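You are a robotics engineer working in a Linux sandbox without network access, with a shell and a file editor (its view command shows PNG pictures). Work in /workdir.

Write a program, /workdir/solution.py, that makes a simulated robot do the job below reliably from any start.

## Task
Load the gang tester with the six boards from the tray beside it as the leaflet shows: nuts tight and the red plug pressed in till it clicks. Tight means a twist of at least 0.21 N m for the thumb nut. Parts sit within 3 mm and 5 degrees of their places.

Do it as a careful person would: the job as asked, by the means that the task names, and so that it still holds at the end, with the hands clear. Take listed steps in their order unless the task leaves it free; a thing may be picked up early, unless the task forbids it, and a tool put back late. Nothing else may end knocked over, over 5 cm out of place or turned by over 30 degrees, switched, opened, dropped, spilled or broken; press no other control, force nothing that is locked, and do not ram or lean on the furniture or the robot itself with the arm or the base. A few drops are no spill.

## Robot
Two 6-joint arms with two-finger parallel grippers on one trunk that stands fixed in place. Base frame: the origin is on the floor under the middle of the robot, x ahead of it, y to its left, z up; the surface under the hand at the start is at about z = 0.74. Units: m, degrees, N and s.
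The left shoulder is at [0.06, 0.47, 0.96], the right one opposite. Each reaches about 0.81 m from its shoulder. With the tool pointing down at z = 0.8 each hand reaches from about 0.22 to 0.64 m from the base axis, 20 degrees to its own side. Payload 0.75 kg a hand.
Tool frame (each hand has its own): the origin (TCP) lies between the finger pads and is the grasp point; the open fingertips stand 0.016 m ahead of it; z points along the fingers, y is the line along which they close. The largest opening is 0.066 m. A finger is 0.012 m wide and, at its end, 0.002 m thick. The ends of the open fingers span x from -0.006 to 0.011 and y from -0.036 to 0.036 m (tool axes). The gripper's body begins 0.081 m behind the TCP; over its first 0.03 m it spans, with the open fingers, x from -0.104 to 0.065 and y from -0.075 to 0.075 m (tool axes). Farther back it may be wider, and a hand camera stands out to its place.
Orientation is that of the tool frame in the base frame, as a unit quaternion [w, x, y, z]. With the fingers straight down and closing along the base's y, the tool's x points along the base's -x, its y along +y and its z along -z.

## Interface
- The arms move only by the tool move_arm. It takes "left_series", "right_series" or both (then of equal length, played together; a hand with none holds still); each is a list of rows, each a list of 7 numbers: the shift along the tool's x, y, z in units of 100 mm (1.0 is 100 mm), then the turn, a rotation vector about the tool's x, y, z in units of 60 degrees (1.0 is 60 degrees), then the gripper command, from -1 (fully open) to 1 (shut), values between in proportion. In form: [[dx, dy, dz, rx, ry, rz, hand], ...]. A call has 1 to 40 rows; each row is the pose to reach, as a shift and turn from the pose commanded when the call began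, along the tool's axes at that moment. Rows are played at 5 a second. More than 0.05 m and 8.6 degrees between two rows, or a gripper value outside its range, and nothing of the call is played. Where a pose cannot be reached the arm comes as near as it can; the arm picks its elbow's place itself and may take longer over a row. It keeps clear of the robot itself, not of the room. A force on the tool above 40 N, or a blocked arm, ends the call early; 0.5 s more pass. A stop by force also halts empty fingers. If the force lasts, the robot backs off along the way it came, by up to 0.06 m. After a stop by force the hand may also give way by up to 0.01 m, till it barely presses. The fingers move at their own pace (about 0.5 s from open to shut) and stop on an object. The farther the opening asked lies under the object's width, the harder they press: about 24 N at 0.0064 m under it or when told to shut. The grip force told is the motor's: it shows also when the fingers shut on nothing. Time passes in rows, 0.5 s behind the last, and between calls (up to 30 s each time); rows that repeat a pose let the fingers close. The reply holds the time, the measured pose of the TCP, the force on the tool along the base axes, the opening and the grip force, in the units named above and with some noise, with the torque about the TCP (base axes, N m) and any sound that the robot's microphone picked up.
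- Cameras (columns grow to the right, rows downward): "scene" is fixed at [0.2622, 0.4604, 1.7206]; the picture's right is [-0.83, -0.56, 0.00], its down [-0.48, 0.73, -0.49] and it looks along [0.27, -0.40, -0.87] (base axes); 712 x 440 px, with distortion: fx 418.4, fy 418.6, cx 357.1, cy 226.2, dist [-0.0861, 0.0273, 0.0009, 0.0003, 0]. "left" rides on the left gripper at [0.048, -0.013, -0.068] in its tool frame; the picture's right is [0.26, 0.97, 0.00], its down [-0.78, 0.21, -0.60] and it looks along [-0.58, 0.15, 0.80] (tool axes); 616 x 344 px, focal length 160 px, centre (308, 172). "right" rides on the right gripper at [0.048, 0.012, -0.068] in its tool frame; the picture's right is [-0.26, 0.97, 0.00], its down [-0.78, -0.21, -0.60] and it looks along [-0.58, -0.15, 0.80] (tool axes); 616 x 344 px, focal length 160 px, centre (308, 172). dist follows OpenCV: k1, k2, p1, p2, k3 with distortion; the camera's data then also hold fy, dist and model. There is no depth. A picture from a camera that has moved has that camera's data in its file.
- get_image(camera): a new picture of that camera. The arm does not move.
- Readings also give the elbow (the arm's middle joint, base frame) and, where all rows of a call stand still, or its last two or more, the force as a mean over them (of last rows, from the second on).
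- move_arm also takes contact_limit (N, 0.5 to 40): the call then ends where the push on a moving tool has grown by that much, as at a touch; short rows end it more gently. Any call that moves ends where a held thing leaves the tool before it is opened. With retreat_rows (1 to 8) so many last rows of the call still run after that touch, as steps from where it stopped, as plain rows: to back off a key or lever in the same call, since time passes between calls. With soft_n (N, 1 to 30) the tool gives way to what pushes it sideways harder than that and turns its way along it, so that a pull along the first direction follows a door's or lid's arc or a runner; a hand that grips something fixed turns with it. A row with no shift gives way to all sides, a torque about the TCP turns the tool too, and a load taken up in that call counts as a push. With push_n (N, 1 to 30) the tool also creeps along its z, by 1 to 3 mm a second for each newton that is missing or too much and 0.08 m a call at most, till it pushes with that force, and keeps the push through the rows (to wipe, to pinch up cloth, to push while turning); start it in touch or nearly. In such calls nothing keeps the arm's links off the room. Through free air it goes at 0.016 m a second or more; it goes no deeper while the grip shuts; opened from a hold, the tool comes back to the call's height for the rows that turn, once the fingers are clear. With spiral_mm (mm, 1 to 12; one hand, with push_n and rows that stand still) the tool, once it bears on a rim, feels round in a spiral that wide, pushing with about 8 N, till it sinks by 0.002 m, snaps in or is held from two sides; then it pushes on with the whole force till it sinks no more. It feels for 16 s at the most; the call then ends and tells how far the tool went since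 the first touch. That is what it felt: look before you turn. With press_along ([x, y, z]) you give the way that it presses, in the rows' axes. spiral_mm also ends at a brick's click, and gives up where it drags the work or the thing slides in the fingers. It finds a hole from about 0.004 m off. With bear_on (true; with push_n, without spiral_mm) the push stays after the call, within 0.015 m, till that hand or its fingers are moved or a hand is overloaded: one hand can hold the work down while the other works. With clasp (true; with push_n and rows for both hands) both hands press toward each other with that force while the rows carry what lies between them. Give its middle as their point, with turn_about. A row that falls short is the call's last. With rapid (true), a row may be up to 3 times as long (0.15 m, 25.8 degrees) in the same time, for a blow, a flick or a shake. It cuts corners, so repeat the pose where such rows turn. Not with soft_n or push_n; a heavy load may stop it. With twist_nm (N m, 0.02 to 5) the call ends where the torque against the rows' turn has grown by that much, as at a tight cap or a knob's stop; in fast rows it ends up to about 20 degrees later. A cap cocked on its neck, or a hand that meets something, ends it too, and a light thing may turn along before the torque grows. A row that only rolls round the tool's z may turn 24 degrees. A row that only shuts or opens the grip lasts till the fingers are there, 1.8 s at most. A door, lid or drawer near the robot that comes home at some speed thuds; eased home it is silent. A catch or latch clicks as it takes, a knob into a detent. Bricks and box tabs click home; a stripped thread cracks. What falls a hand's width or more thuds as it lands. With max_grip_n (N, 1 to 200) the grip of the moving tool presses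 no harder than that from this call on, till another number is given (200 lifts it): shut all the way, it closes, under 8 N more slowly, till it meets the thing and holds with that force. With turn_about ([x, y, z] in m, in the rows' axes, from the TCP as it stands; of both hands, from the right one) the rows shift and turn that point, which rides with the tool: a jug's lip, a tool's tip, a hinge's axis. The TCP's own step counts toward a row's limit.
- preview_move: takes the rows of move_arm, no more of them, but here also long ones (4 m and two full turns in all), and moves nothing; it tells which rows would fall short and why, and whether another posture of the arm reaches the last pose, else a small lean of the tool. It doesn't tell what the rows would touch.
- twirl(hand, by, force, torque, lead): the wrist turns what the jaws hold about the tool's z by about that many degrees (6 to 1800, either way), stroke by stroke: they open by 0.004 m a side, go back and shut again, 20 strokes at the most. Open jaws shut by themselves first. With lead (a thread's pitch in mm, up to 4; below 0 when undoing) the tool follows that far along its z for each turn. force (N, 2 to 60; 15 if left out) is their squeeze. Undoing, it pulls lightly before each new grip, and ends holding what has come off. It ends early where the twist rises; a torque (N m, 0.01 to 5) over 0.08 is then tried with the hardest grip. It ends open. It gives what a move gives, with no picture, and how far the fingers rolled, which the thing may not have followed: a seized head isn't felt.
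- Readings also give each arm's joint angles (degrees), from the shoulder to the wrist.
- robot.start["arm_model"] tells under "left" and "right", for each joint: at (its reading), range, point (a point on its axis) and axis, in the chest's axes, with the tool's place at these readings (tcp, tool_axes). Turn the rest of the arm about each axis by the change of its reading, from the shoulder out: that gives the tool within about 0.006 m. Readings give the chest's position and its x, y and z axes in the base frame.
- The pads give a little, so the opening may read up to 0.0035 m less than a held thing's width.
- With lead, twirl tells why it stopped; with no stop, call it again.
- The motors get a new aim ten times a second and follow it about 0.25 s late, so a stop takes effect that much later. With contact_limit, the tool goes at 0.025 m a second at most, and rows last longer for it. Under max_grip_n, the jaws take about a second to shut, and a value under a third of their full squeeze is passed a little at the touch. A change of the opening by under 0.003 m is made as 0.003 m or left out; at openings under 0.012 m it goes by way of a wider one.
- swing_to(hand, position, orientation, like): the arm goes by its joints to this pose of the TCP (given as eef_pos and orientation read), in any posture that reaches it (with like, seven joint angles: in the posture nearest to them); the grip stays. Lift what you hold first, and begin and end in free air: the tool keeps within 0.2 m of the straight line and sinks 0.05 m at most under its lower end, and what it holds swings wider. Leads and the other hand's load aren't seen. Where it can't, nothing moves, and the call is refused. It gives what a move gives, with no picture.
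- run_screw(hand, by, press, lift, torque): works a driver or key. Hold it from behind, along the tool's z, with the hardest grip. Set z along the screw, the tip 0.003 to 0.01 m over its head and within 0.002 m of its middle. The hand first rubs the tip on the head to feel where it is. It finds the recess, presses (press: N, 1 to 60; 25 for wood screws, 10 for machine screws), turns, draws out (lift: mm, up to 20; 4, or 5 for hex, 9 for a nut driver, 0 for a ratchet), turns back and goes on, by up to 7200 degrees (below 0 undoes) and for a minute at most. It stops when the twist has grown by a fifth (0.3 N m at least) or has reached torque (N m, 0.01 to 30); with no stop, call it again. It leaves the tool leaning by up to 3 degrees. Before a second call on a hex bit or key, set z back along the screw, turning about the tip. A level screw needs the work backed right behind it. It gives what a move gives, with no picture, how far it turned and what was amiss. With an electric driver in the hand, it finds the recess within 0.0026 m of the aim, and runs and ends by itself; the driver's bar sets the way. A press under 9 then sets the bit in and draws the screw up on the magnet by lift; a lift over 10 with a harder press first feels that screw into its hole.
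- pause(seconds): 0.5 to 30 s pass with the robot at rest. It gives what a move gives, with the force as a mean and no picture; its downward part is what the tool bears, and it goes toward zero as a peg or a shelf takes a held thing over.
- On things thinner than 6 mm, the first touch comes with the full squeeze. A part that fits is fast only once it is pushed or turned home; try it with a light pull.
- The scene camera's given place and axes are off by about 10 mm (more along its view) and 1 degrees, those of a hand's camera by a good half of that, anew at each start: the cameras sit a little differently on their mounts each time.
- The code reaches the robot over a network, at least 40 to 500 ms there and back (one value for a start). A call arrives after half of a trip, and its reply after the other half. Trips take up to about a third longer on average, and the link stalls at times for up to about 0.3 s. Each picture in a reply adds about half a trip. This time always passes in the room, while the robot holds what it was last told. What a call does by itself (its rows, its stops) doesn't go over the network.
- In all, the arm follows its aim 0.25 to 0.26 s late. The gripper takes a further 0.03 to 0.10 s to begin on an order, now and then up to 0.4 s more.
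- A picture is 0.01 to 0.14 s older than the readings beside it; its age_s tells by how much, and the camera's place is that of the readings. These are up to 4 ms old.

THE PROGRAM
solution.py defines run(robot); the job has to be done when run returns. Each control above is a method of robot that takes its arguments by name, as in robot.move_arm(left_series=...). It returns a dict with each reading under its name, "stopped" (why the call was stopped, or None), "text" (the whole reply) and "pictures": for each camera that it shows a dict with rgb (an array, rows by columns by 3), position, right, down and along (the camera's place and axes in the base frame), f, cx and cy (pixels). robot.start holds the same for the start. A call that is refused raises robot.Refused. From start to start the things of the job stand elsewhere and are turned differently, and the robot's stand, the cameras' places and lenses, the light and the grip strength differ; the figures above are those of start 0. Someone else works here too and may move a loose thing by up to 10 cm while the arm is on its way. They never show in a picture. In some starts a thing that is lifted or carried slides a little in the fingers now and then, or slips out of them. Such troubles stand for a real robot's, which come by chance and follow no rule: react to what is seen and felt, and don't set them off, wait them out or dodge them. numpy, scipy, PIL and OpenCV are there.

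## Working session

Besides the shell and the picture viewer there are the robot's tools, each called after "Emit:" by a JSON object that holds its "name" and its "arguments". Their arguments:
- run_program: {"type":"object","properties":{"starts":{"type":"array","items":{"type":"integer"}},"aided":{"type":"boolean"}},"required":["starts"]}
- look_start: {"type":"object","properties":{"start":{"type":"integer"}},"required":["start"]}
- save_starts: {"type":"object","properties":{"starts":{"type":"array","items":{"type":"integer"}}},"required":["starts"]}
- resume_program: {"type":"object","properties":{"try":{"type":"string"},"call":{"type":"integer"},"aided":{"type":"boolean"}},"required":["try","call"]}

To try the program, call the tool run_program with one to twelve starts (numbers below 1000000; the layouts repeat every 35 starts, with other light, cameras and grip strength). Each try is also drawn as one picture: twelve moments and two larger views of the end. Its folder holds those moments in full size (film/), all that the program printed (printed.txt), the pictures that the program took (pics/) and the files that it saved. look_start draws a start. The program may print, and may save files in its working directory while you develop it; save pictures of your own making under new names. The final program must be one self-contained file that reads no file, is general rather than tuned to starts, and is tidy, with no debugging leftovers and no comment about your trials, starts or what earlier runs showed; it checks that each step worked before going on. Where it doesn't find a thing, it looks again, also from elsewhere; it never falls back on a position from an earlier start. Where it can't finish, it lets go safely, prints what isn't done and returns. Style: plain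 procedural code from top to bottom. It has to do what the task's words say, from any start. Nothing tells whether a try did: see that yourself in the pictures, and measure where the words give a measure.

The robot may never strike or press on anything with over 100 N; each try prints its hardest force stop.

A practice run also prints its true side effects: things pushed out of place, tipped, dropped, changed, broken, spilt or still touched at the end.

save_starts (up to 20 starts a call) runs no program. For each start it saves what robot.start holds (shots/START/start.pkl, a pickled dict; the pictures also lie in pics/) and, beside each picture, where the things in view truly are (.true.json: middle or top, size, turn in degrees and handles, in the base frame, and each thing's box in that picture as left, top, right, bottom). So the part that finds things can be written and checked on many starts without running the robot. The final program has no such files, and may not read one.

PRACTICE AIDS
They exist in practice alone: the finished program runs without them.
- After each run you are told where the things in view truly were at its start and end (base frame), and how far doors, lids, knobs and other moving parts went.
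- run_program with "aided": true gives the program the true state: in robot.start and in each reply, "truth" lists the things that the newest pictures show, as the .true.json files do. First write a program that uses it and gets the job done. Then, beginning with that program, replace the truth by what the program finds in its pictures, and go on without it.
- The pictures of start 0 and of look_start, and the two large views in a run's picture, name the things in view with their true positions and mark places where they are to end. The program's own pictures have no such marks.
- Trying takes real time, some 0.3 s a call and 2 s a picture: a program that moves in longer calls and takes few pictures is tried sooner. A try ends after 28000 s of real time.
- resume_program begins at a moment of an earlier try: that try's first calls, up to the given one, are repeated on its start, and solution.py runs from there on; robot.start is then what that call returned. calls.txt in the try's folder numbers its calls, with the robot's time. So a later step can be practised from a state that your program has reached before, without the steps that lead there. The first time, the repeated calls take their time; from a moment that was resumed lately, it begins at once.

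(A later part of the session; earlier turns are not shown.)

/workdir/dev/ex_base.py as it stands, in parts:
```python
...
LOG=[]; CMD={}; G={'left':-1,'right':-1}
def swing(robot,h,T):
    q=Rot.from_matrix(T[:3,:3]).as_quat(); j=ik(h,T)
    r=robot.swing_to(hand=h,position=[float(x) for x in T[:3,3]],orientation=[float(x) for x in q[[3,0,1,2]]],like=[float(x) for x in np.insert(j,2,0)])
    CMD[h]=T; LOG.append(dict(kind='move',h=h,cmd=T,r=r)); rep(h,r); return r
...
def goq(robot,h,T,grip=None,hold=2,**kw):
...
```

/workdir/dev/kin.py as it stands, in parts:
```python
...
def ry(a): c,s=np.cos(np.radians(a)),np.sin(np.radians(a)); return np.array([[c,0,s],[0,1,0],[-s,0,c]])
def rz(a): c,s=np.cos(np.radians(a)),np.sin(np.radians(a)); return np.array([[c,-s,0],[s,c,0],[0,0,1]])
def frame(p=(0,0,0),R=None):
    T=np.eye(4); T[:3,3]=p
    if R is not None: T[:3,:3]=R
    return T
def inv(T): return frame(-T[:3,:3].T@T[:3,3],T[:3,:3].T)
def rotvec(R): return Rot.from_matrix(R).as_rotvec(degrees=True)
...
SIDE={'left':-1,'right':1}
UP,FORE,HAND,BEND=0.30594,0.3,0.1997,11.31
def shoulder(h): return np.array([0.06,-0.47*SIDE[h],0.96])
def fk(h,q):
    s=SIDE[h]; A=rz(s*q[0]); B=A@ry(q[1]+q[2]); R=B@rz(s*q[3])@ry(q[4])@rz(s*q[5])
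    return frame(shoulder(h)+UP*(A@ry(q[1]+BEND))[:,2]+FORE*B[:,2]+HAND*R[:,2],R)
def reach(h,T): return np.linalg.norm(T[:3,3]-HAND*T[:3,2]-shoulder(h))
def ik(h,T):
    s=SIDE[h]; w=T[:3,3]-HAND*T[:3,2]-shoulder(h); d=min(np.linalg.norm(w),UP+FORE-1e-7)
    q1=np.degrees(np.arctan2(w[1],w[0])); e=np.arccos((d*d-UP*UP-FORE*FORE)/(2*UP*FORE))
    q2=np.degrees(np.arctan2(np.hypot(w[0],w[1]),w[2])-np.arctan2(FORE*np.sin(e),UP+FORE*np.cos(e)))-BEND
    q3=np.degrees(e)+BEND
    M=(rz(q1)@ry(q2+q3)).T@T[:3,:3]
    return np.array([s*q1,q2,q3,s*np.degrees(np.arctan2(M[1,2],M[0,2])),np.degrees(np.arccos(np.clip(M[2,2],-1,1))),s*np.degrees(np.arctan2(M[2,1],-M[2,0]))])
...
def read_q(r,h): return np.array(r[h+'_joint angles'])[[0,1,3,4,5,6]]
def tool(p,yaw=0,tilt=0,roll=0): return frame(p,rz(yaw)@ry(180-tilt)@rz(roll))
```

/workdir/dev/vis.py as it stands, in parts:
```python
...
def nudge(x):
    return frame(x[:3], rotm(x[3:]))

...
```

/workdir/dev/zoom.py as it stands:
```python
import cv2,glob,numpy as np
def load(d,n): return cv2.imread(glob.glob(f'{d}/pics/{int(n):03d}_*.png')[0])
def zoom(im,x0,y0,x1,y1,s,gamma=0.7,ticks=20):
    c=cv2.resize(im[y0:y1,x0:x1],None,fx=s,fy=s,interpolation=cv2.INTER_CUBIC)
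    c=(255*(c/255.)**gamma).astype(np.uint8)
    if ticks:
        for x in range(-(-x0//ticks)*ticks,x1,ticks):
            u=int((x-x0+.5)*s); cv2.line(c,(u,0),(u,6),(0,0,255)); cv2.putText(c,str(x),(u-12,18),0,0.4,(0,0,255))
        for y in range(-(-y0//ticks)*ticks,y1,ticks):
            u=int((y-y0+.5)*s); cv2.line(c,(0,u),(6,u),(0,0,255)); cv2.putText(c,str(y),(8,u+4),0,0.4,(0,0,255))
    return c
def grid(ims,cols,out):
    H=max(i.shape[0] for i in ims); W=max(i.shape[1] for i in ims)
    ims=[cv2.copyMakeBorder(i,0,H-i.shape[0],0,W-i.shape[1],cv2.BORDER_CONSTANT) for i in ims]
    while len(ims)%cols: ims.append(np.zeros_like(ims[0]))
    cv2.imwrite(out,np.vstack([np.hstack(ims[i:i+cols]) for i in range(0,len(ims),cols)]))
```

View /workdir/v/a.png

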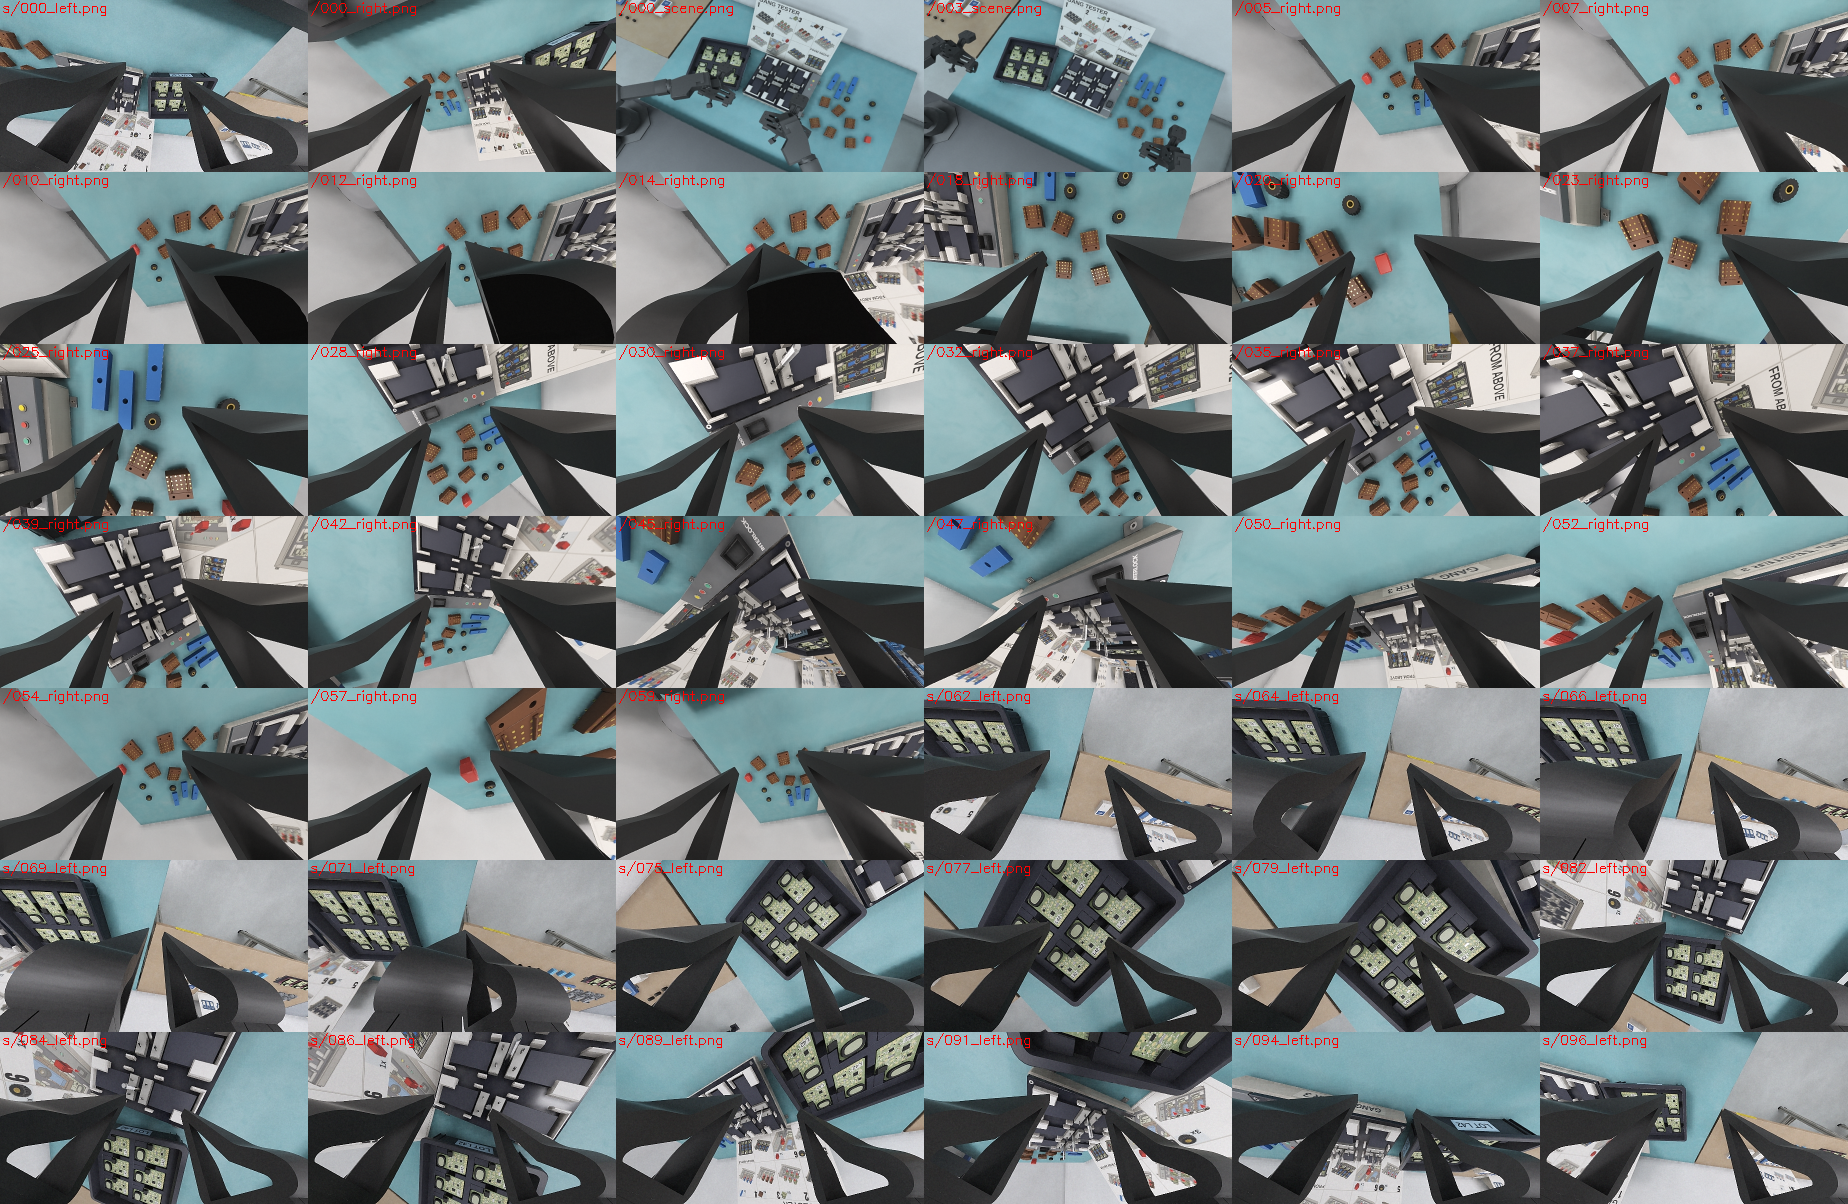

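```bash
cd /workdir; cat > dev/t6.py <<'E'
exec(open('/workdir/dev/lib.py').read()); exec(open('dev/par2.py').read())
P,views,objs,FO=pickle.load(open('dev/t5.pkl','rb'))
HE={h:frame([.0045,0,0])@T for h,T in pickle.load(open('dev/fing.pkl','rb'))[1].items()}
np.set_printoptions(linewidth=200,suppress=True,precision=2)
for v in views:
    h=v['h']; Tt=v['view']['pose']@inv(HE[h]); q=read_q(v['r'],h); Tr=v['Tt']
    print(v['name'][:7],h[0],np.round(q),'dq',ik(h,Tt)-ik(h,Tr),'dp',(Tt-Tr)[:3,3]*1e3,'dr',rotvec(Tt[:3,:3]@Tr[:3,:3].T), 'fk',np.abs(fk(h,q)-Tr)[:3,3].max().round(4))
E
python dev/t6.py
```

```text
004/005 r [51. 51. 36.  0. 93. 50.] dq [-0.26 -1.38  1.49  2.53 -1.27 -0.2 ] dp [-4.53  4.39  6.15] dr [2.51 1.21 0.04] fk 0.0006
004/008 r [41. 46. 55.  0. 80. 41.] dq [-0.46 -1.08  1.32  2.53 -1.38 -0.65] dp [-2.33  3.67  3.72] dr [ 2.64  0.75 -0.32] fk 0.0003
004/010 r [ 40.  49.  48. -13.  68.  43.] dq [-0.44 -1.1   1.25  2.41 -1.2  -0.29] dp [-2.03  2.43  3.61] dr [ 2.42  0.75 -0.25] fk 0.0004
004/012 r [41. 56. 37. -1. 63.  2.] dq [-0.3  -1.41  1.94  2.4  -1.68 -0.27] dp [-2.18  3.21  5.86] dr [ 2.47  0.65 -0.2 ] fk 0.0012
004/015 r [34. 54. 44.  5. 50. -8.] dq [-0.39 -1.23  1.68  2.3  -1.64 -0.49] dp [-0.16  1.16  6.4 ] dr [ 2.33  0.09 -0.45] fk 0.0009
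004/026 r [36. 43. 47.  0. 91. 36.] dq [-0.6  -1.58  2.08  2.52 -1.79 -0.63] dp [-2.15  2.18  4.33] dr [ 2.81  0.42 -0.04] fk 0.0007
004/028 r [38. 39. 72.  0. 70. 38.] dq [-0.46 -1.22  1.6   2.47 -1.83 -0.83] dp [-2.23  3.16  3.2 ] dr [ 2.71  0.27 -0.56] fk 0.0003
004/031 r [ 28.  21. 104.   1.  55.  27.] dq [-0.41 -0.59  0.83  2.08 -1.53 -0.46] dp [-0.24  3.14  0.75] dr [ 2.08 -0.38 -1.2 ] fk 0.0005
004/033 r [ 28.  26. 106.   0.  48.  27.] dq [-0.48 -0.35  0.57  2.25 -1.31 -0.74] dp [0.48 2.74 0.48] dr [ 1.96 -0.23 -1.28] fk 0.0004
004/035 r [ -8.  20. 115.   1.  47.  -8.] dq [-0.99 -0.02  0.12  2.1  -0.81 -1.05] dp [ 2.1  -1.44 -0.23] dr [ 1.37 -0.94 -1.43] fk 0.0007
004/038 r [11. 41. 74. -2. 55. 12.] dq [-0.87 -0.42  0.76  2.59 -1.16 -1.  ] dp [ 0.86 -0.79  0.69] dr [ 2.28 -0.4  -1.  ] fk 0.0005
004/043 l [26. 21. 96.  1. 63. 26.] dq [-2.05 -3.8   1.89  0.5   2.6  -1.21] dp [-8.25 18.66 19.39] dr [-0.15  0.8   1.02] fk 0.0002
004/045 l [26. 30. 92.  1. 59. 39.] dq [-1.31  0.53 -0.33  2.48  0.13 -1.91] dp [ 1.92  2.49 -2.56] dr [-1.8   1.17  0.7 ] fk 0.0007
004/047 l [35. 28. 80.  0. 73. 35.] dq [-2.75  2.94 -6.27  3.7   7.7  -3.08] dp [7.25 7.16 7.97] dr [-0.86  5.64  0.42] fk 0.0005
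004/050 l [49. 44. 57.  0. 79. 48.] dq [-1.05 -1.01  1.15  2.08  0.53 -1.21] dp [-1.55  5.98  3.87] dr [-0.89  1.96  0.21] fk 0.0003
004/052 l [39. 55. 38.  0. 68. -1.] dq [  0.56   7.62 -17.49  -1.97  13.45   0.47] dp [ 0.66 -0.06  9.68] dr [3.67 1.61 0.09] fk 0.0005
005/018 r [  9.  10. 113.   1.  32. 168.] dq [-1.08 -0.59  1.    3.13 -1.3  -1.7 ] dp [-0.66 -2.95  0.86] dr [ 1.97 -0.66 -1.32] fk 0.0004
005/020 r [ -8.  17. 122.  -1.  14. 165.] dq [-1.36  0.12  0.07  5.15 -0.53 -4.36] dp [ 0.08 -6.26 -0.33] dr [ 1.28 -0.56 -1.39] fk 0.0006
005/023 r [ 14.  13. 124.   1.  22. 158.] dq [ 1.8  -0.6   1.63 -8.15 -2.53 10.34] dp [-2.2   2.4  -0.02] dr [-1.13 -2.05 -1.7 ] fk 0.0005
005/025 r [ 10.  37.  87.  -0.  27. 170.] dq [-0.73 -0.69  1.56  2.41 -1.92 -0.74] dp [-1.11 -3.89  0.85] dr [ 1.77 -0.78 -1.47] fk 0.0004
005/028 r [ 30.  22.  94.  -0.  36. 121.] dq [-0.79 -1.04  1.16  3.05 -1.37 -1.33] dp [-0.33 -1.57  4.63] dr [ 2.45 -0.04 -0.96] fk 0.0005
005/030 r [ 35.  28.  99.  -6.  24. 131.] dq [-0.53 -0.86  1.05  3.04 -1.47 -1.3 ] dp [-0.34 -0.59  4.01] dr [ 2.24  0.06 -1.11] fk 0.0004
005/032 r [ 41.  32.  88. -10.  32. 148.] dq [-0.32 -0.88  0.95  2.26 -1.35 -0.35] dp [-1.15  1.07  4.39] dr [ 2.25  0.32 -0.96] fk 0.0007
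005/035 r [ 37.  38.  72.  -5.  41. 140.] dq [-0.47 -0.94  1.05  2.37 -1.24 -0.57] dp [-0.54  0.37  4.87] dr [ 2.25  0.28 -0.71] fk 0.0007
005/037 r [ 32.  48.  58.   2.  41. 126.] dq [-0.48 -1.17  1.79  2.31 -1.89 -0.44] dp [ 0.06 -0.79  4.98] dr [ 2.32 -0.06 -0.86] fk 0.0008
005/039 r [ 42.  48.  54.  -1.  46. 132.] dq [-0.4  -1.07  1.16  2.45 -1.25 -0.48] dp [-0.79  1.35  6.53] dr [ 2.37  0.56 -0.49] fk 0.0006
005/042 r [ 42.  34.  65.  -4.  64. 103.] dq [-0.46 -1.    0.7   2.35 -0.81 -0.47] dp [-1.82  2.05  6.16] dr [ 2.36  0.62 -0.33] fk 0.0004
005/045 r [ 39.  36.  77.  -2.  58. -30.] dq [-0.34 -0.74  0.74  2.56 -1.03 -0.54] dp [-2.1   3.88  3.39] dr [ 2.41  0.62 -0.8 ] fk 0.0003
005/047 r [ 30.  36.  81.  -0.  48. -50.] dq [-0.41 -0.6   0.69  2.46 -0.99 -0.54] dp [-0.61  2.49  2.8 ] dr [ 2.22  0.22 -1.04] fk 0.0004
005/050 r [50. 35. 85. -9. 56. 55.] dq [-0.15 -0.77  0.71  2.33 -1.18 -0.34] dp [-3.62  4.42  2.8 ] dr [ 2.24  0.83 -0.83] fk 0.0004
005/052 r [39. 35. 86. -0. 60. 39.] dq [-0.35 -0.76  1.04  2.25 -1.59 -0.71] dp [-1.56  3.64  1.73] dr [ 2.32  0.17 -0.85] fk 0.0005
005/054 r [ 12.   3. 110.   0.  68.  12.] dq [-0.85 -1.08  1.17  2.15 -1.58 -1.02] dp [-0.83  1.61  0.97] dr [ 2.24 -1.08 -0.69] fk 0.0006
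005/057 r [-12.  14. 132.  15.  15. -26.] dq [-1.12  0.08 -0.06  3.13 -0.54 -2.17] dp [ 1.83 -5.44  0.78] dr [ 0.74 -0.83 -1.76] fk 0.0003
005/075 l [ 17.   6. 110.   2.  35. 145.] dq [  3.22   1.53 -10.77  -8.21  13.53   5.59] dp [ 9.8  -9.67 36.46] dr [ 6.27  2.27 -0.75] fk 0.0005
005/077 l [ 26.  16. 114.  -0.  23. 151.] dq [-1.09  0.34  0.25  2.43 -0.12 -1.86] dp [ 0.77  5.68 -3.88] dr [-0.74  0.84  0.98] fk 0.0004
005/079 l [ 19.  27.  97.   1.  28. 148.] dq [-1.16  0.45 -0.01  2.93  0.15 -2.23] dp [ 0.98  5.98 -4.24] dr [-1.13  0.97  0.82] fk 0.0005
005/082 l [ 37.  27.  79.   3.  45. 125.] dq [-1.43 -1.07  1.1   2.53  0.36 -1.97] dp [0.33 9.62 3.14] dr [-1.03  1.12  0.38] fk 0.0005
005/084 l [ 44.  36.  77.  -3.  38. 136.] dq [-0.93 -0.26 -1.03  1.36  3.11 -1.17] dp [1.79 7.91 4.25] dr [0.78 1.81 0.55] fk 0.0003
005/086 l [ 38.  46.  60.   2.  41. 127.] dq [-1.16 -0.78  0.64  1.96  0.8  -1.37] dp [2.16 9.16 3.13] dr [-0.54  1.19  0.5 ] fk 0.0005
005/089 l [40. 35. 63. -0. 74.  0.] dq [-0.62  1.11 -4.31  0.89  5.49 -0.85] dp [ 0.33  3.41 11.39] dr [ 0.84  2.27 -0.15] fk 0.0005
005/091 l [ 39.  39.  71.   0.  55. -41.] dq [-1.18 -0.79  0.68  2.07  0.89 -1.5 ] dp [-0.42  7.51  3.28] dr [-0.77  1.57  0.43] fk 0.0004
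005/094 l [57. 42. 70. -9. 64. 61.] dq [-0.96 -1.36  1.89  2.17 -0.21 -1.37] dp [-2.22  7.33  2.24] dr [-0.65  1.88  0.41] fk 0.0007
```

```bash
cd /workdir; cat > dev/t7.py <<'E'
exec(open('/workdir/dev/lib.py').read()); exec(open('dev/par2.py').read())
from scipy.optimize import least_squares
P,views,objs,FO=pickle.load(open('dev/t5.pkl','rb'))
HE={h:frame([.0045,0,0])@T for h,T in pickle.load(open('dev/fing.pkl','rb'))[1].items()}
np.set_printoptions(linewidth=200,suppress=True,precision=2)
bad='004/043 004/047 004/052 005/075 005/084 005/089 005/023'.split()
def torques(h,q):
    s=SIDE[h]; A=rz(s*q[0]); B=A@ry(q[1]+q[2]); C=B@rz(s*q[3]); R=C@ry(q[4])@rz(s*q[5])
    e=UP*(A@ry(q[1]+BEND))[:,2]; w=e+FORE*B[:,2]
    ms=[(0.8,e*.7,1),(0.75,e+.6*FORE*B[:,2],2),(0.75,w+.08*R[:,2],5)]
    ax=[(A[:,1],0*e,1),(A[:,1],e,2),(s*B[:,2],e,3),(C[:,1],w,4)]
    return np.array([sum(np.cross(p-o,[0,0,-9.81*m])@a for m,p,k in ms if k>=j) for a,o,j in ax])
for h in SIDE:
  vs=[v for v in views if v['h']==h and v['name'][:7] not in bad]
  for name,use in(('off',[0]),('off+g',[0,1]),('off+base',[0,2]),('off+g+base',[0,1,2]),('off+g+he',[0,1,3]),('off+gain+he',[0,4,3]),('off+g+gain+he',[0,1,4,3]),('all',[0,1,2,3,4])):
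    sig=np.r_[[2]*6,[.5]*4,[3]*3,[1]*3,[2]*3,[.5]*3,[.02]*6]; grp=np.r_[[0]*6,[1]*4,[2]*6,[3]*6,[4]*6]; sig=sig*np.isin(grp,use)
    def f(y,show=False):
        x=y*sig; r=[]
        for v in vs:
            q=ik(h,v['Tt']); qq=q+x[:6]+np.r_[0,x[6:10]*torques(h,q),0]+x[22:28]*(q-[30,30,80,0,50,60])
            S=frame(shoulder(h)); T=S@nudge(np.r_[x[10:13]/1e3,x[13:16]])@inv(S)@fk(h,qq)@HE[h]@nudge(np.r_[x[16:19]/1e3,x[19:22]])
            Tt=T@inv(HE[h]); To=v['view']['pose']@inv(HE[h])
            r.append(np.r_[(To-Tt)[:3,3]*1e3,rotvec(To[:3,:3]@Tt[:3,:3].T)])
        if show: return np.array(r)
        return np.r_[(np.array(r)/[.7,.7,.7,.2,.2,.2]).ravel(),y]
    s=least_squares(f,np.zeros(28)); r=f(s.x,True); print(h,name,'rms',r.std(0),'x',(s.x*sig)[sig>0])
E
python dev/t7.py
```

```text
left off rms [2.15 1.63 3.05 0.2  0.09 0.13] x [-1.15 -0.39  0.35  2.21  0.66 -1.56]
left off+g rms [1.94 1.48 2.33 0.25 0.18 0.13] x [-1.15  1.86 -1.67  2.22  0.65 -1.57 -0.29  0.62  0.25 -0.55]
left off+base rms [1.38 1.28 1.55 0.23 0.2  0.16] x [ -0.61  -0.64  -1.18   1.44   2.41  -0.87  -0.88   4.21 -10.97  -0.58   0.27   0.15]
left off+g+base rms [1.27 1.43 1.36 0.24 0.24 0.15] x [-0.59  0.52 -1.14  1.58  2.17 -0.91 -0.09 -0.04  0.29  0.02 -1.22  4.9  -8.57 -0.52  0.1   0.15]
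left off+g+he rms [1.93 1.39 2.32 0.23 0.16 0.12] x [-1.16  1.63 -1.73  2.08  0.71 -1.4  -0.29  0.65  0.23  0.28  0.16 -1.26  1.07  0.22 -0.07  0.05]
left off+gain+he rms [1.67 1.41 2.59 0.2  0.15 0.13] x [-1.13 -0.56  0.56  2.11  0.72 -1.38  0.02 -0.86  1.78  0.13 -0.07  0.05  0.   -0.03 -0.02 -0.02 -0.   -0.  ]
left off+g+gain+he rms [1.49 1.19 1.89 0.18 0.16 0.12] x [-1.12  5.88  0.24  2.09  0.44 -1.36 -0.85  0.11  0.09  0.72  0.04 -0.13  0.88  0.14 -0.08  0.05  0.    0.03 -0.02 -0.02 -0.   -0.  ]
left all rms [1.23 1.02 1.06 0.16 0.17 0.09] x [-0.45  4.12  0.56  1.2   1.25 -0.51 -0.61 -0.1   0.13  0.59  2.99  3.37 -7.02 -0.88 -0.02  0.11 -0.21  0.78 -1.02  0.1  -0.24 -0.12  0.    0.03 -0.02 -0.03  0.   -0.  ]
right off rms [1.17 1.84 1.71 0.13 0.23 0.16] x [-0.5  -0.75  0.8   2.4  -1.11 -0.64]
right off+g rms [1.03 1.8  1.54 0.13 0.24 0.16] x [-0.5   0.01  0.24  2.4  -1.17 -0.64 -0.1   0.17  0.55  0.36]
right off+base rms [0.66 1.07 0.73 0.14 0.19 0.11] x [-0.43 -0.47 -0.73  1.76 -0.41 -0.44 -5.05 -1.66 -1.59  0.3   0.7  -0.11]
right off+g+base rms [0.72 0.94 0.67 0.13 0.2  0.11] x [-0.41  0.04 -0.55  1.86 -0.55 -0.45 -0.04 -0.08 -0.    0.41 -5.2  -2.17 -0.41  0.23  0.62 -0.1 ]
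right off+g+he rms [1.01 1.8  1.55 0.14 0.23 0.15] x [-0.5   0.1   0.14  2.34 -1.2  -0.57 -0.11  0.2   0.52  0.5   0.01 -0.05 -0.32  0.06  0.07  0.01]
right off+gain+he rms [0.77 0.69 1.6  0.15 0.19 0.26] x [-0.45 -1.11  0.92  2.19 -0.75 -0.45  0.14 -1.09  2.67  0.08  0.11  0.03  0.01 -0.01 -0.01 -0.02 -0.01  0.  ]
right off+g+gain+he rms [0.65 0.64 1.3  0.15 0.19 0.26] x [-0.46  2.85 -0.11  2.23 -0.95 -0.49 -0.53  0.32 -0.09  0.3   0.12 -0.54  1.8   0.02  0.1   0.03  0.01  0.04 -0.   -0.02 -0.    0.  ]
right all rms [0.45 0.45 0.51 0.12 0.19 0.11] x [-0.31  0.49 -0.99  1.73 -0.38 -0.24 -0.15  0.16  0.03  0.17 -4.   -2.38 -0.84  0.32  0.54 -0.08  0.54 -0.32  1.72 -0.02  0.06 -0.01  0.01  0.02  0.01 -0.01  0.    0.  ]
```

```bash
cd /workdir; cat > dev/ex3.py <<'E'
def stepq(robot,h,q,hold=0):
    X=fk(h,q); D=inv(CMD[h])@X; row=[float(x) for x in (*D[:3,3]/0.1,*rotvec(D[:3,:3])/60,G[h])]
    r=robot.move_arm(**{h+'_series':[row]*(1+hold)}); CMD[h]=X; LOG.append(dict(kind='step',h=h,q=q.copy(),r={k:v for k,v in r.items() if k!='truth'})); return r
def run(robot):
    swing(robot,'left',tool([0.35,0.4,1.0])); swing(robot,'right',tool([0.33,-0.4,1.0]))
    h='right'
    for T in (tool([0.56,-0.05,0.93],0,42,0),tool([0.42,-0.35,0.86],0,0,0)):
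        goq(robot,h,T); q0=ik(h,T); print(reach(h,T),q0)
        for a in list(np.arange(0,1.51,.15))+[1.5]*4+list(np.arange(1.5,-1.51,-.15))+[-1.5]*4+list(np.arange(-1.5,1.51,.3))+[-1.5,1.5,-1.5,0,0,0,0]:
            stepq(robot,h,q0+a*np.array([1,1,-1,1,-1,1]))
    for x in (0.56,0.58,0.59,0.60,0.605,0.61):
        T=tool([x,-0.05,0.93],0,42,0); print('reach',reach(h,T),ik(h,T).round(1))
        if reach(h,T)<0.6058: goq(robot,h,T); print(LOG[-1]['r']['text'][:300])
    pickle.dump(LOG,open('log.pkl','wb'))
E
cat dev/kin.py dev/ex_base.py dev/ex3.py > solution.py; python -c "
exec(open('dev/kin.py').read())
for x in (0.56,0.58,0.59,0.60,0.605,0.61): T=tool([x,-0.05,0.93],0,42,0); print(reach('right',T),ik('right',T).round(1))"; python - <<'E'
import sys; sys.path.insert(0,'/workdir/dev')
from zoom import *
ims=[]
for n in range(25):
    im=cv2.imread(f'/workdir/shots/{n}/pics/000_scene.png'); im=cv2.resize(im,(356,220),interpolation=cv2.INTER_AREA); cv2.putText(im,str(n),(2,14),0,.5,(0,0,255)); ims.append(im)
grid(ims,5,'/workdir/v/a.png')
E
```

```text
0.5697809637143609 [ 48.9  47.   51.1 -36.8  57.3  62.4]
0.5828424584119376 [ 47.4  51.3  43.1 -34.9  59.5  58.4]
0.5895191461571659 [ 46.7  53.9  38.  -33.8  61.1  56.2]
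0.59628878577756 [ 45.9  57.1  31.8 -32.6  63.2  53.6]
0.5997074805462894 [ 45.6  59.2  27.8 -31.9  64.7  52.1]
0.6031482474502263 [ 45.2  61.9  22.3 -31.1  66.8  50.2]
```

View /workdir/v/a.png

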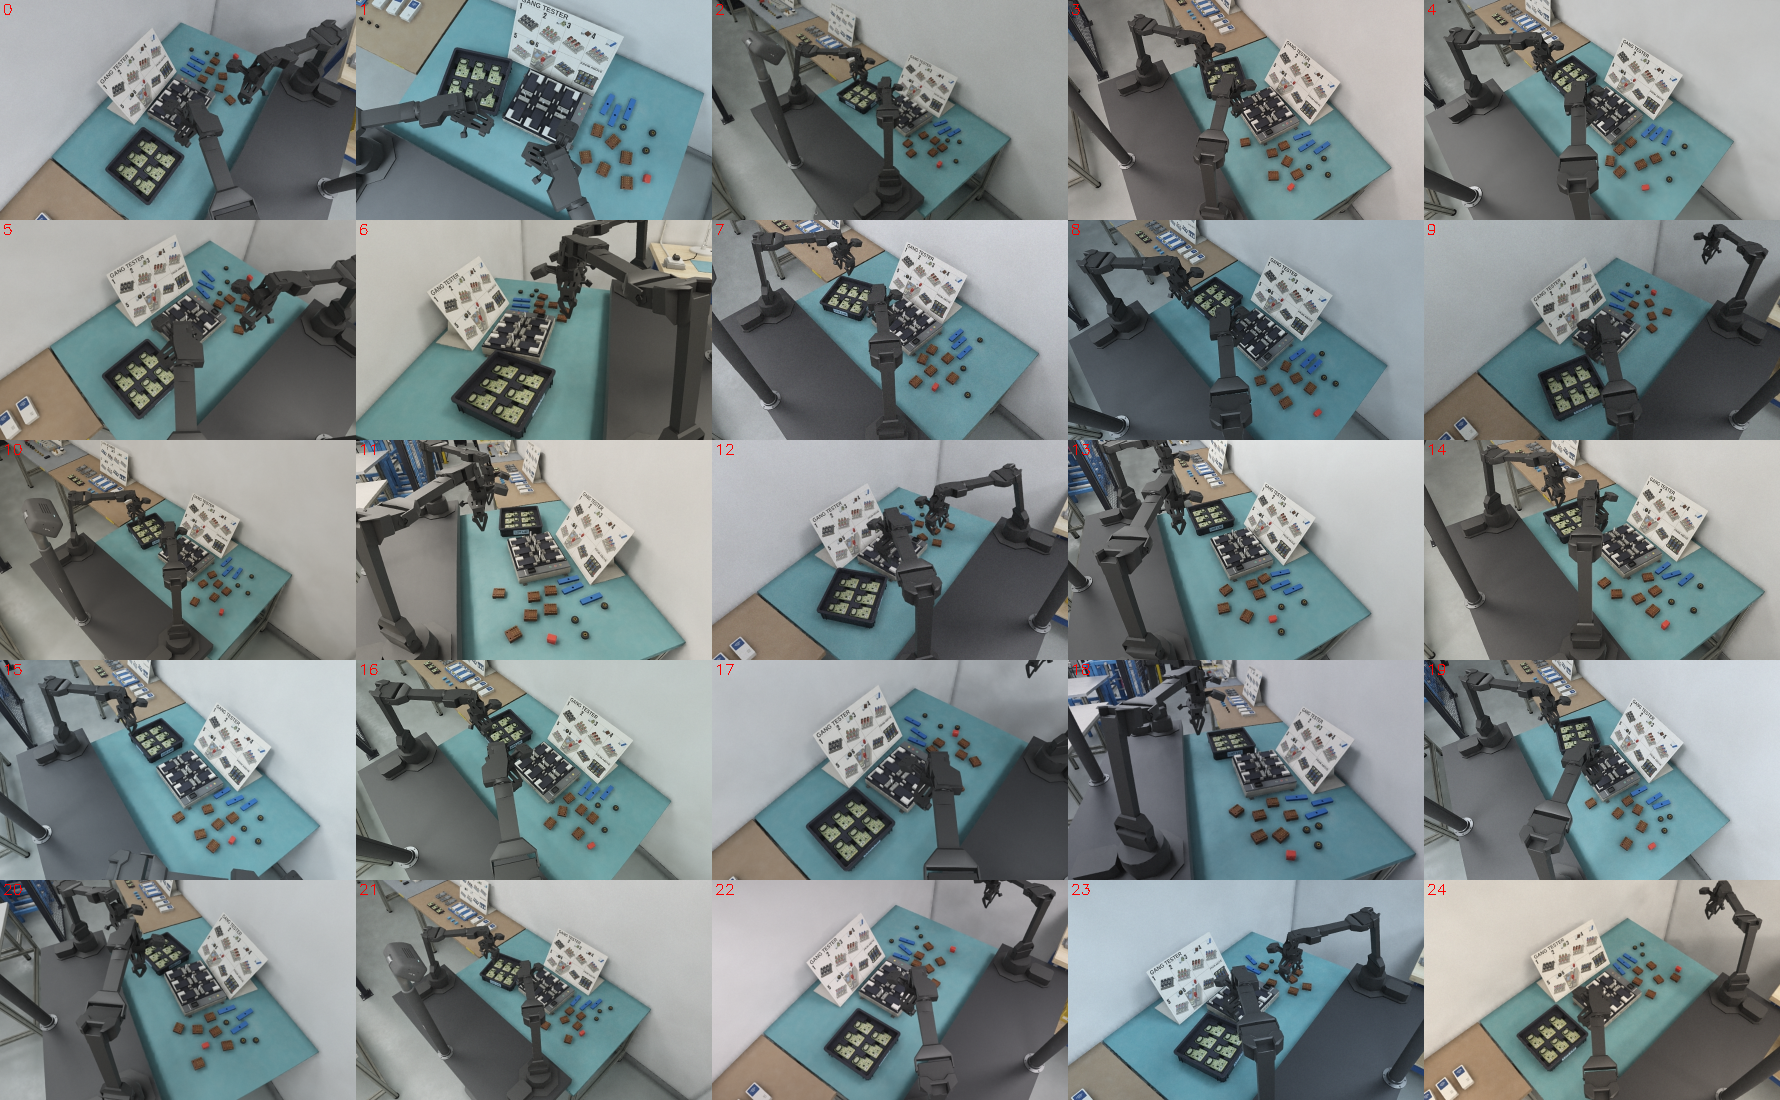

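Emit:
{"name": "run_program", "arguments": {"starts": [1], "aided": true}}

```text
start 1: the program crashed; ended at 49 s after 55 calls; force stops 0; side effects: none; picture: runs/006_start1/film.png
truly, at the start (base frame, m): untested board middle [0.559, 0.357, 0.777], turned -77.0 degrees; probe head middle [0.446, -0.277, 0.751], turned -56.0 degrees; untested board middle [0.576, 0.286, 0.777], turned -77.0 degrees; probe head middle [0.433, -0.36, 0.751], turned -90.0 degrees; untested board middle [0.592, 0.214, 0.777], turned -77.0 degrees; probe head middle [0.425, -0.465, 0.751], turned -69.0 degrees; untested board middle [0.458, 0.335, 0.777], turned -77.0 degrees; probe head middle [0.569, -0.276, 0.751], turned -82.0 degrees; untested board middle [0.474, 0.263, 0.777], turned -77.0 degrees; probe head middle [0.555, -0.353, 0.751], turned -111.0 degrees; untested board middle [0.491, 0.191, 0.777], turned -77.0 degrees; probe head middle [0.517, -0.426, 0.751], turned -76.0 degrees; clamp bar middle [0.696, -0.271, 0.746], turned -95.0 degrees; clamp bar middle [0.664, -0.318, 0.746], turned -90.0 degrees; clamp bar middle [0.718, -0.365, 0.746], turned -90.0 degrees; thumb nut middle [0.631, -0.368, 0.747], turned -107.0 degrees
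truly, at the end (base frame, m): untested board middle [0.559, 0.357, 0.777], turned -77.0 degrees; probe head middle [0.446, -0.277, 0.751], turned -56.0 degrees; untested board middle [0.576, 0.286, 0.777], turned -77.0 degrees; probe head middle [0.433, -0.36, 0.751], turned -90.0 degrees; untested board middle [0.592, 0.214, 0.777], turned -77.0 degrees; probe head middle [0.425, -0.465, 0.751], turned -69.0 degrees; untested board middle [0.458, 0.335, 0.777], turned -77.0 degrees; probe head middle [0.569, -0.276, 0.751], turned -82.0 degrees; untested board middle [0.474, 0.263, 0.777], turned -77.0 degrees; probe head middle [0.555, -0.353, 0.751], turned -111.0 degrees; untested board middle [0.491, 0.191, 0.777], turned -77.0 degrees; probe head middle [0.517, -0.426, 0.751], turned -76.0 degrees; clamp bar middle [0.696, -0.271, 0.746], turned -95.0 degrees; clamp bar middle [0.664, -0.318, 0.746], turned -90.0 degrees; clamp bar middle [0.718, -0.365, 0.746], turned -90.0 degrees; thumb nut middle [0.631, -0.368, 0.747], turned -107.0 degrees
left [0.35 0.4  1.  ] dq [ 0.03  1.34 -0.18  0.1   0.35 -0.07] dp [ 0.1 -0.8 -5.7] [6.4, -0.8, 1.6] 0.0659 None 1.6
right [ 0.33 -0.4   1.  ] dq [ 0.07  1.18 -0.28  0.2   0.4  -0.03] dp [-0.1  0.5 -4.4] [5.7, 2.2, 1.4] 0.0659 None 3.1
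right [ 0.56 -0.05  0.93] dq [ 0.2   0.5   0.8   0.61  0.3  -0.44] dp [ -5.   -1.3 -11.9] [-9.1, -9.7, -0.3] 0.0659 None 7.5
0.5697809637143609 [ 48.90114144  47.00456576  51.09933639 -36.81287212  57.30086845
  62.44326619]
Traceback (most recent call last):
  File "solution.py", line 60, in run
    stepq(robot,h,q0+a*np.array([1,1,-1,1,-1,1]))
    ~~~~~^^^^^^^^^^^^^^^^^^^^^^^^^^^^^^^^^^^^^^^^
  File "solution.py", line 53, in stepq
    r=robot.move_arm(**{h+'_series':[row]*(1+hold)}); CMD[h]=X; LOG.append(dict(kind='step',h=h,q=q.copy(),r={k:v for k,v in r.items() if k!='truth'})); return r
Refused: row 1 steps farther than a row can; nothing moved
```

```bash
cd /workdir; sed -i 's/\[-1.5,1.5,-1.5,0,0,0,0\]/[0,-1.5,0,1.5,0,0,0,0]/' dev/ex3.py; cat dev/kin.py dev/ex_base.py dev/ex3.py > solution.py
```

```text
(no output)
```

Emit:
{"name": "run_program", "arguments": {"starts": [1], "aided": true}}

```text
start 1: the program ran to its end; ended at 116 s after 128 calls; force stops 0; side effects: none; picture: runs/007_start1/film.png
truly, at the start (base frame, m): untested board middle [0.559, 0.357, 0.777], turned -77.0 degrees; probe head middle [0.446, -0.277, 0.751], turned -56.0 degrees; untested board middle [0.576, 0.286, 0.777], turned -77.0 degrees; probe head middle [0.433, -0.36, 0.751], turned -90.0 degrees; untested board middle [0.592, 0.214, 0.777], turned -77.0 degrees; probe head middle [0.425, -0.465, 0.751], turned -69.0 degrees; untested board middle [0.458, 0.335, 0.777], turned -77.0 degrees; probe head middle [0.569, -0.276, 0.751], turned -82.0 degrees; untested board middle [0.474, 0.263, 0.777], turned -77.0 degrees; probe head middle [0.555, -0.353, 0.751], turned -111.0 degrees; untested board middle [0.491, 0.191, 0.777],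 turned -77.0 degrees; probe head middle [0.517, -0.426, 0.751], turned -76.0 degrees; clamp bar middle [0.696, -0.271, 0.746], turned -95.0 degrees; clamp bar middle [0.664, -0.318, 0.746], turned -90.0 degrees; clamp bar middle [0.718, -0.365, 0.746], turned -90.0 degrees; thumb nut middle [0.631, -0.368, 0.747], turned -107.0 degrees
truly, at the end (base frame, m): untested board middle [0.559, 0.357, 0.777], turned -77.0 degrees; probe head middle [0.446, -0.277, 0.751], turned -56.0 degrees; untested board middle [0.576, 0.286, 0.777], turned -77.0 degrees; probe head middle [0.433, -0.36, 0.751], turned -90.0 degrees; untested board middle [0.592, 0.214, 0.777], turned -77.0 degrees; probe head middle [0.425, -0.465, 0.751], turned -69.0 degrees; untested board middle [0.458, 0.335, 0.777], turned -77.0 degrees; probe head middle [0.569, -0.276, 0.751], turned -82.0 degrees; untested board middle [0.474, 0.263, 0.777], turned -77.0 degrees; probe head middle [0.555, -0.353, 0.751], turned -111.0 degrees; untested board middle [0.491, 0.191, 0.777], turned -77.0 degrees; probe head middle [0.517, -0.426, 0.751], turned -76.0 degrees; clamp bar middle [0.696, -0.271, 0.746], turned -95.0 degrees; clamp bar middle [0.664, -0.318, 0.746], turned -90.0 degrees; clamp bar middle [0.718, -0.365, 0.746], turned -90.0 degrees; thumb nut middle [0.631, -0.368, 0.747], turned -107.0 degrees
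 -9.7, 0.0, 113.3, -0.2, 77.3, 13.7]

reach 0.5828424584119376 [ 47.4  51.3  43.1 -34.9  59.5  58.4]
right [ 0.58 -0.05  0.93] dq [ 0.21  0.74  0.55  0.06 -0.1  -0.  ] dp [ -3.1   0.2 -11.9] [-10.8, -10.7, 0.5] 0.0659 None 110.2
t: 110.2
left_eef_pos: [0.3483, 0.4004, 0.9951]
left_orientation: [-0.007, 0.0, 1.0, 0.003]
left_ft_force: [0.3, -0.9, -0.2]
left_mean force: [-0.11, -0.25, -0.05]
left_torque: [0.01, -0.01, 0.03]
left_finger_gap: 0.0659
left_grasp_force: 0.1
left_joint angles: [13.7, -9.7, 0.0, 113.3, -0.2, 77.3, 1
reach 0.5895191461571659 [ 46.7  53.9  38.  -33.8  61.1  56.2]
right [ 0.59 -0.05  0.93] dq [ 0.04  0.73  0.65  0.08 -0.16 -0.16] dp [ -1.8  -0.7 -12.2] [-11.2, -13.2, -1.0] 0.0659 None 111.6
t: 111.6
left_eef_pos: [0.3483, 0.4004, 0.9951]
left_orientation: [-0.007, 0.0, 1.0, 0.003]
left_ft_force: [0.4, 0.6, 0.6]
left_mean force: [0.07, -0.45, -0.48]
left_torque: [0.01, 0.0, 0.01]
left_finger_gap: 0.0659
left_grasp_force: 0.0
left_joint angles: [13.7, -9.7, 0.0, 113.3, -0.2, 77.3, 13.7]

reach 0.59628878577756 [ 45.9  57.1  31.8 -32.6  63.2  53.6]
right [ 0.6  -0.05  0.93] dq [ 0.06  0.3   1.41 -0.   -0.41  0.09] dp [ -2.6  -1.1 -12. ] [-12.1, -12.3, -0.4] 0.0659 None 113.0
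t: 113.0
left_eef_pos: [0.3483, 0.4004, 0.9951]
left_orientation: [-0.007, 0.0, 1.0, 0.003]
left_ft_force: [-0.1, -0.4, -0.6]
left_mean force: [0.73, 0.22, 0.1]
left_torque: [0.0, 0.0, 0.04]
left_finger_gap: 0.0659
left_grasp_force: 0.2
left_joint angles: [13.7, -9.7, 0.0, 113.3, -0.2, 77.3, 13.7]
l
reach 0.5997074805462894 [ 45.6  59.2  27.8 -31.9  64.7  52.1]
right [ 0.605 -0.05   0.93 ] dq [ 0.21  0.94  0.04  0.13  0.22 -0.31] dp [ -2.6   0.8 -11.7] [-11.6, -12.1, -0.9] 0.0659 None 114.3
t: 114.3
left_eef_pos: [0.3483, 0.4004, 0.9951]
left_orientation: [-0.007, 0.0, 1.0, 0.003]
left_ft_force: [-0.6, -0.3, -0.2]
left_mean force: [-0.27, -0.22, -0.07]
left_torque: [-0.03, -0.01, 0.03]
left_finger_gap: 0.0659
left_grasp_force: 0.0
left_joint angles: [13.7, -9.7, 0.0, 113.3, -0.2, 77.3,
reach 0.6031482474502263 [ 45.2  61.9  22.3 -31.1  66.8  50.2]
right [ 0.61 -0.05  0.93] dq [ 0.25  1.08 -0.21  0.13  0.21 -0.14] dp [ -2.4   1.5 -11.7] [-8.6, -9.3, 0.1] 0.0659 None 115.7
t: 115.7
left_eef_pos: [0.3483, 0.4004, 0.9951]
left_orientation: [-0.007, 0.0, 1.0, 0.003]
left_ft_force: [0.4, 0.0, -0.4]
left_mean force: [0.34, -0.06, -0.17]
left_torque: [0.01, 0.01, -0.01]
left_finger_gap: 0.0659
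left_grasp_force: 0.1
left_joint angles: [13.7, -9.7, 0.0, 113.3, -0.2, 77.3, 13.
```

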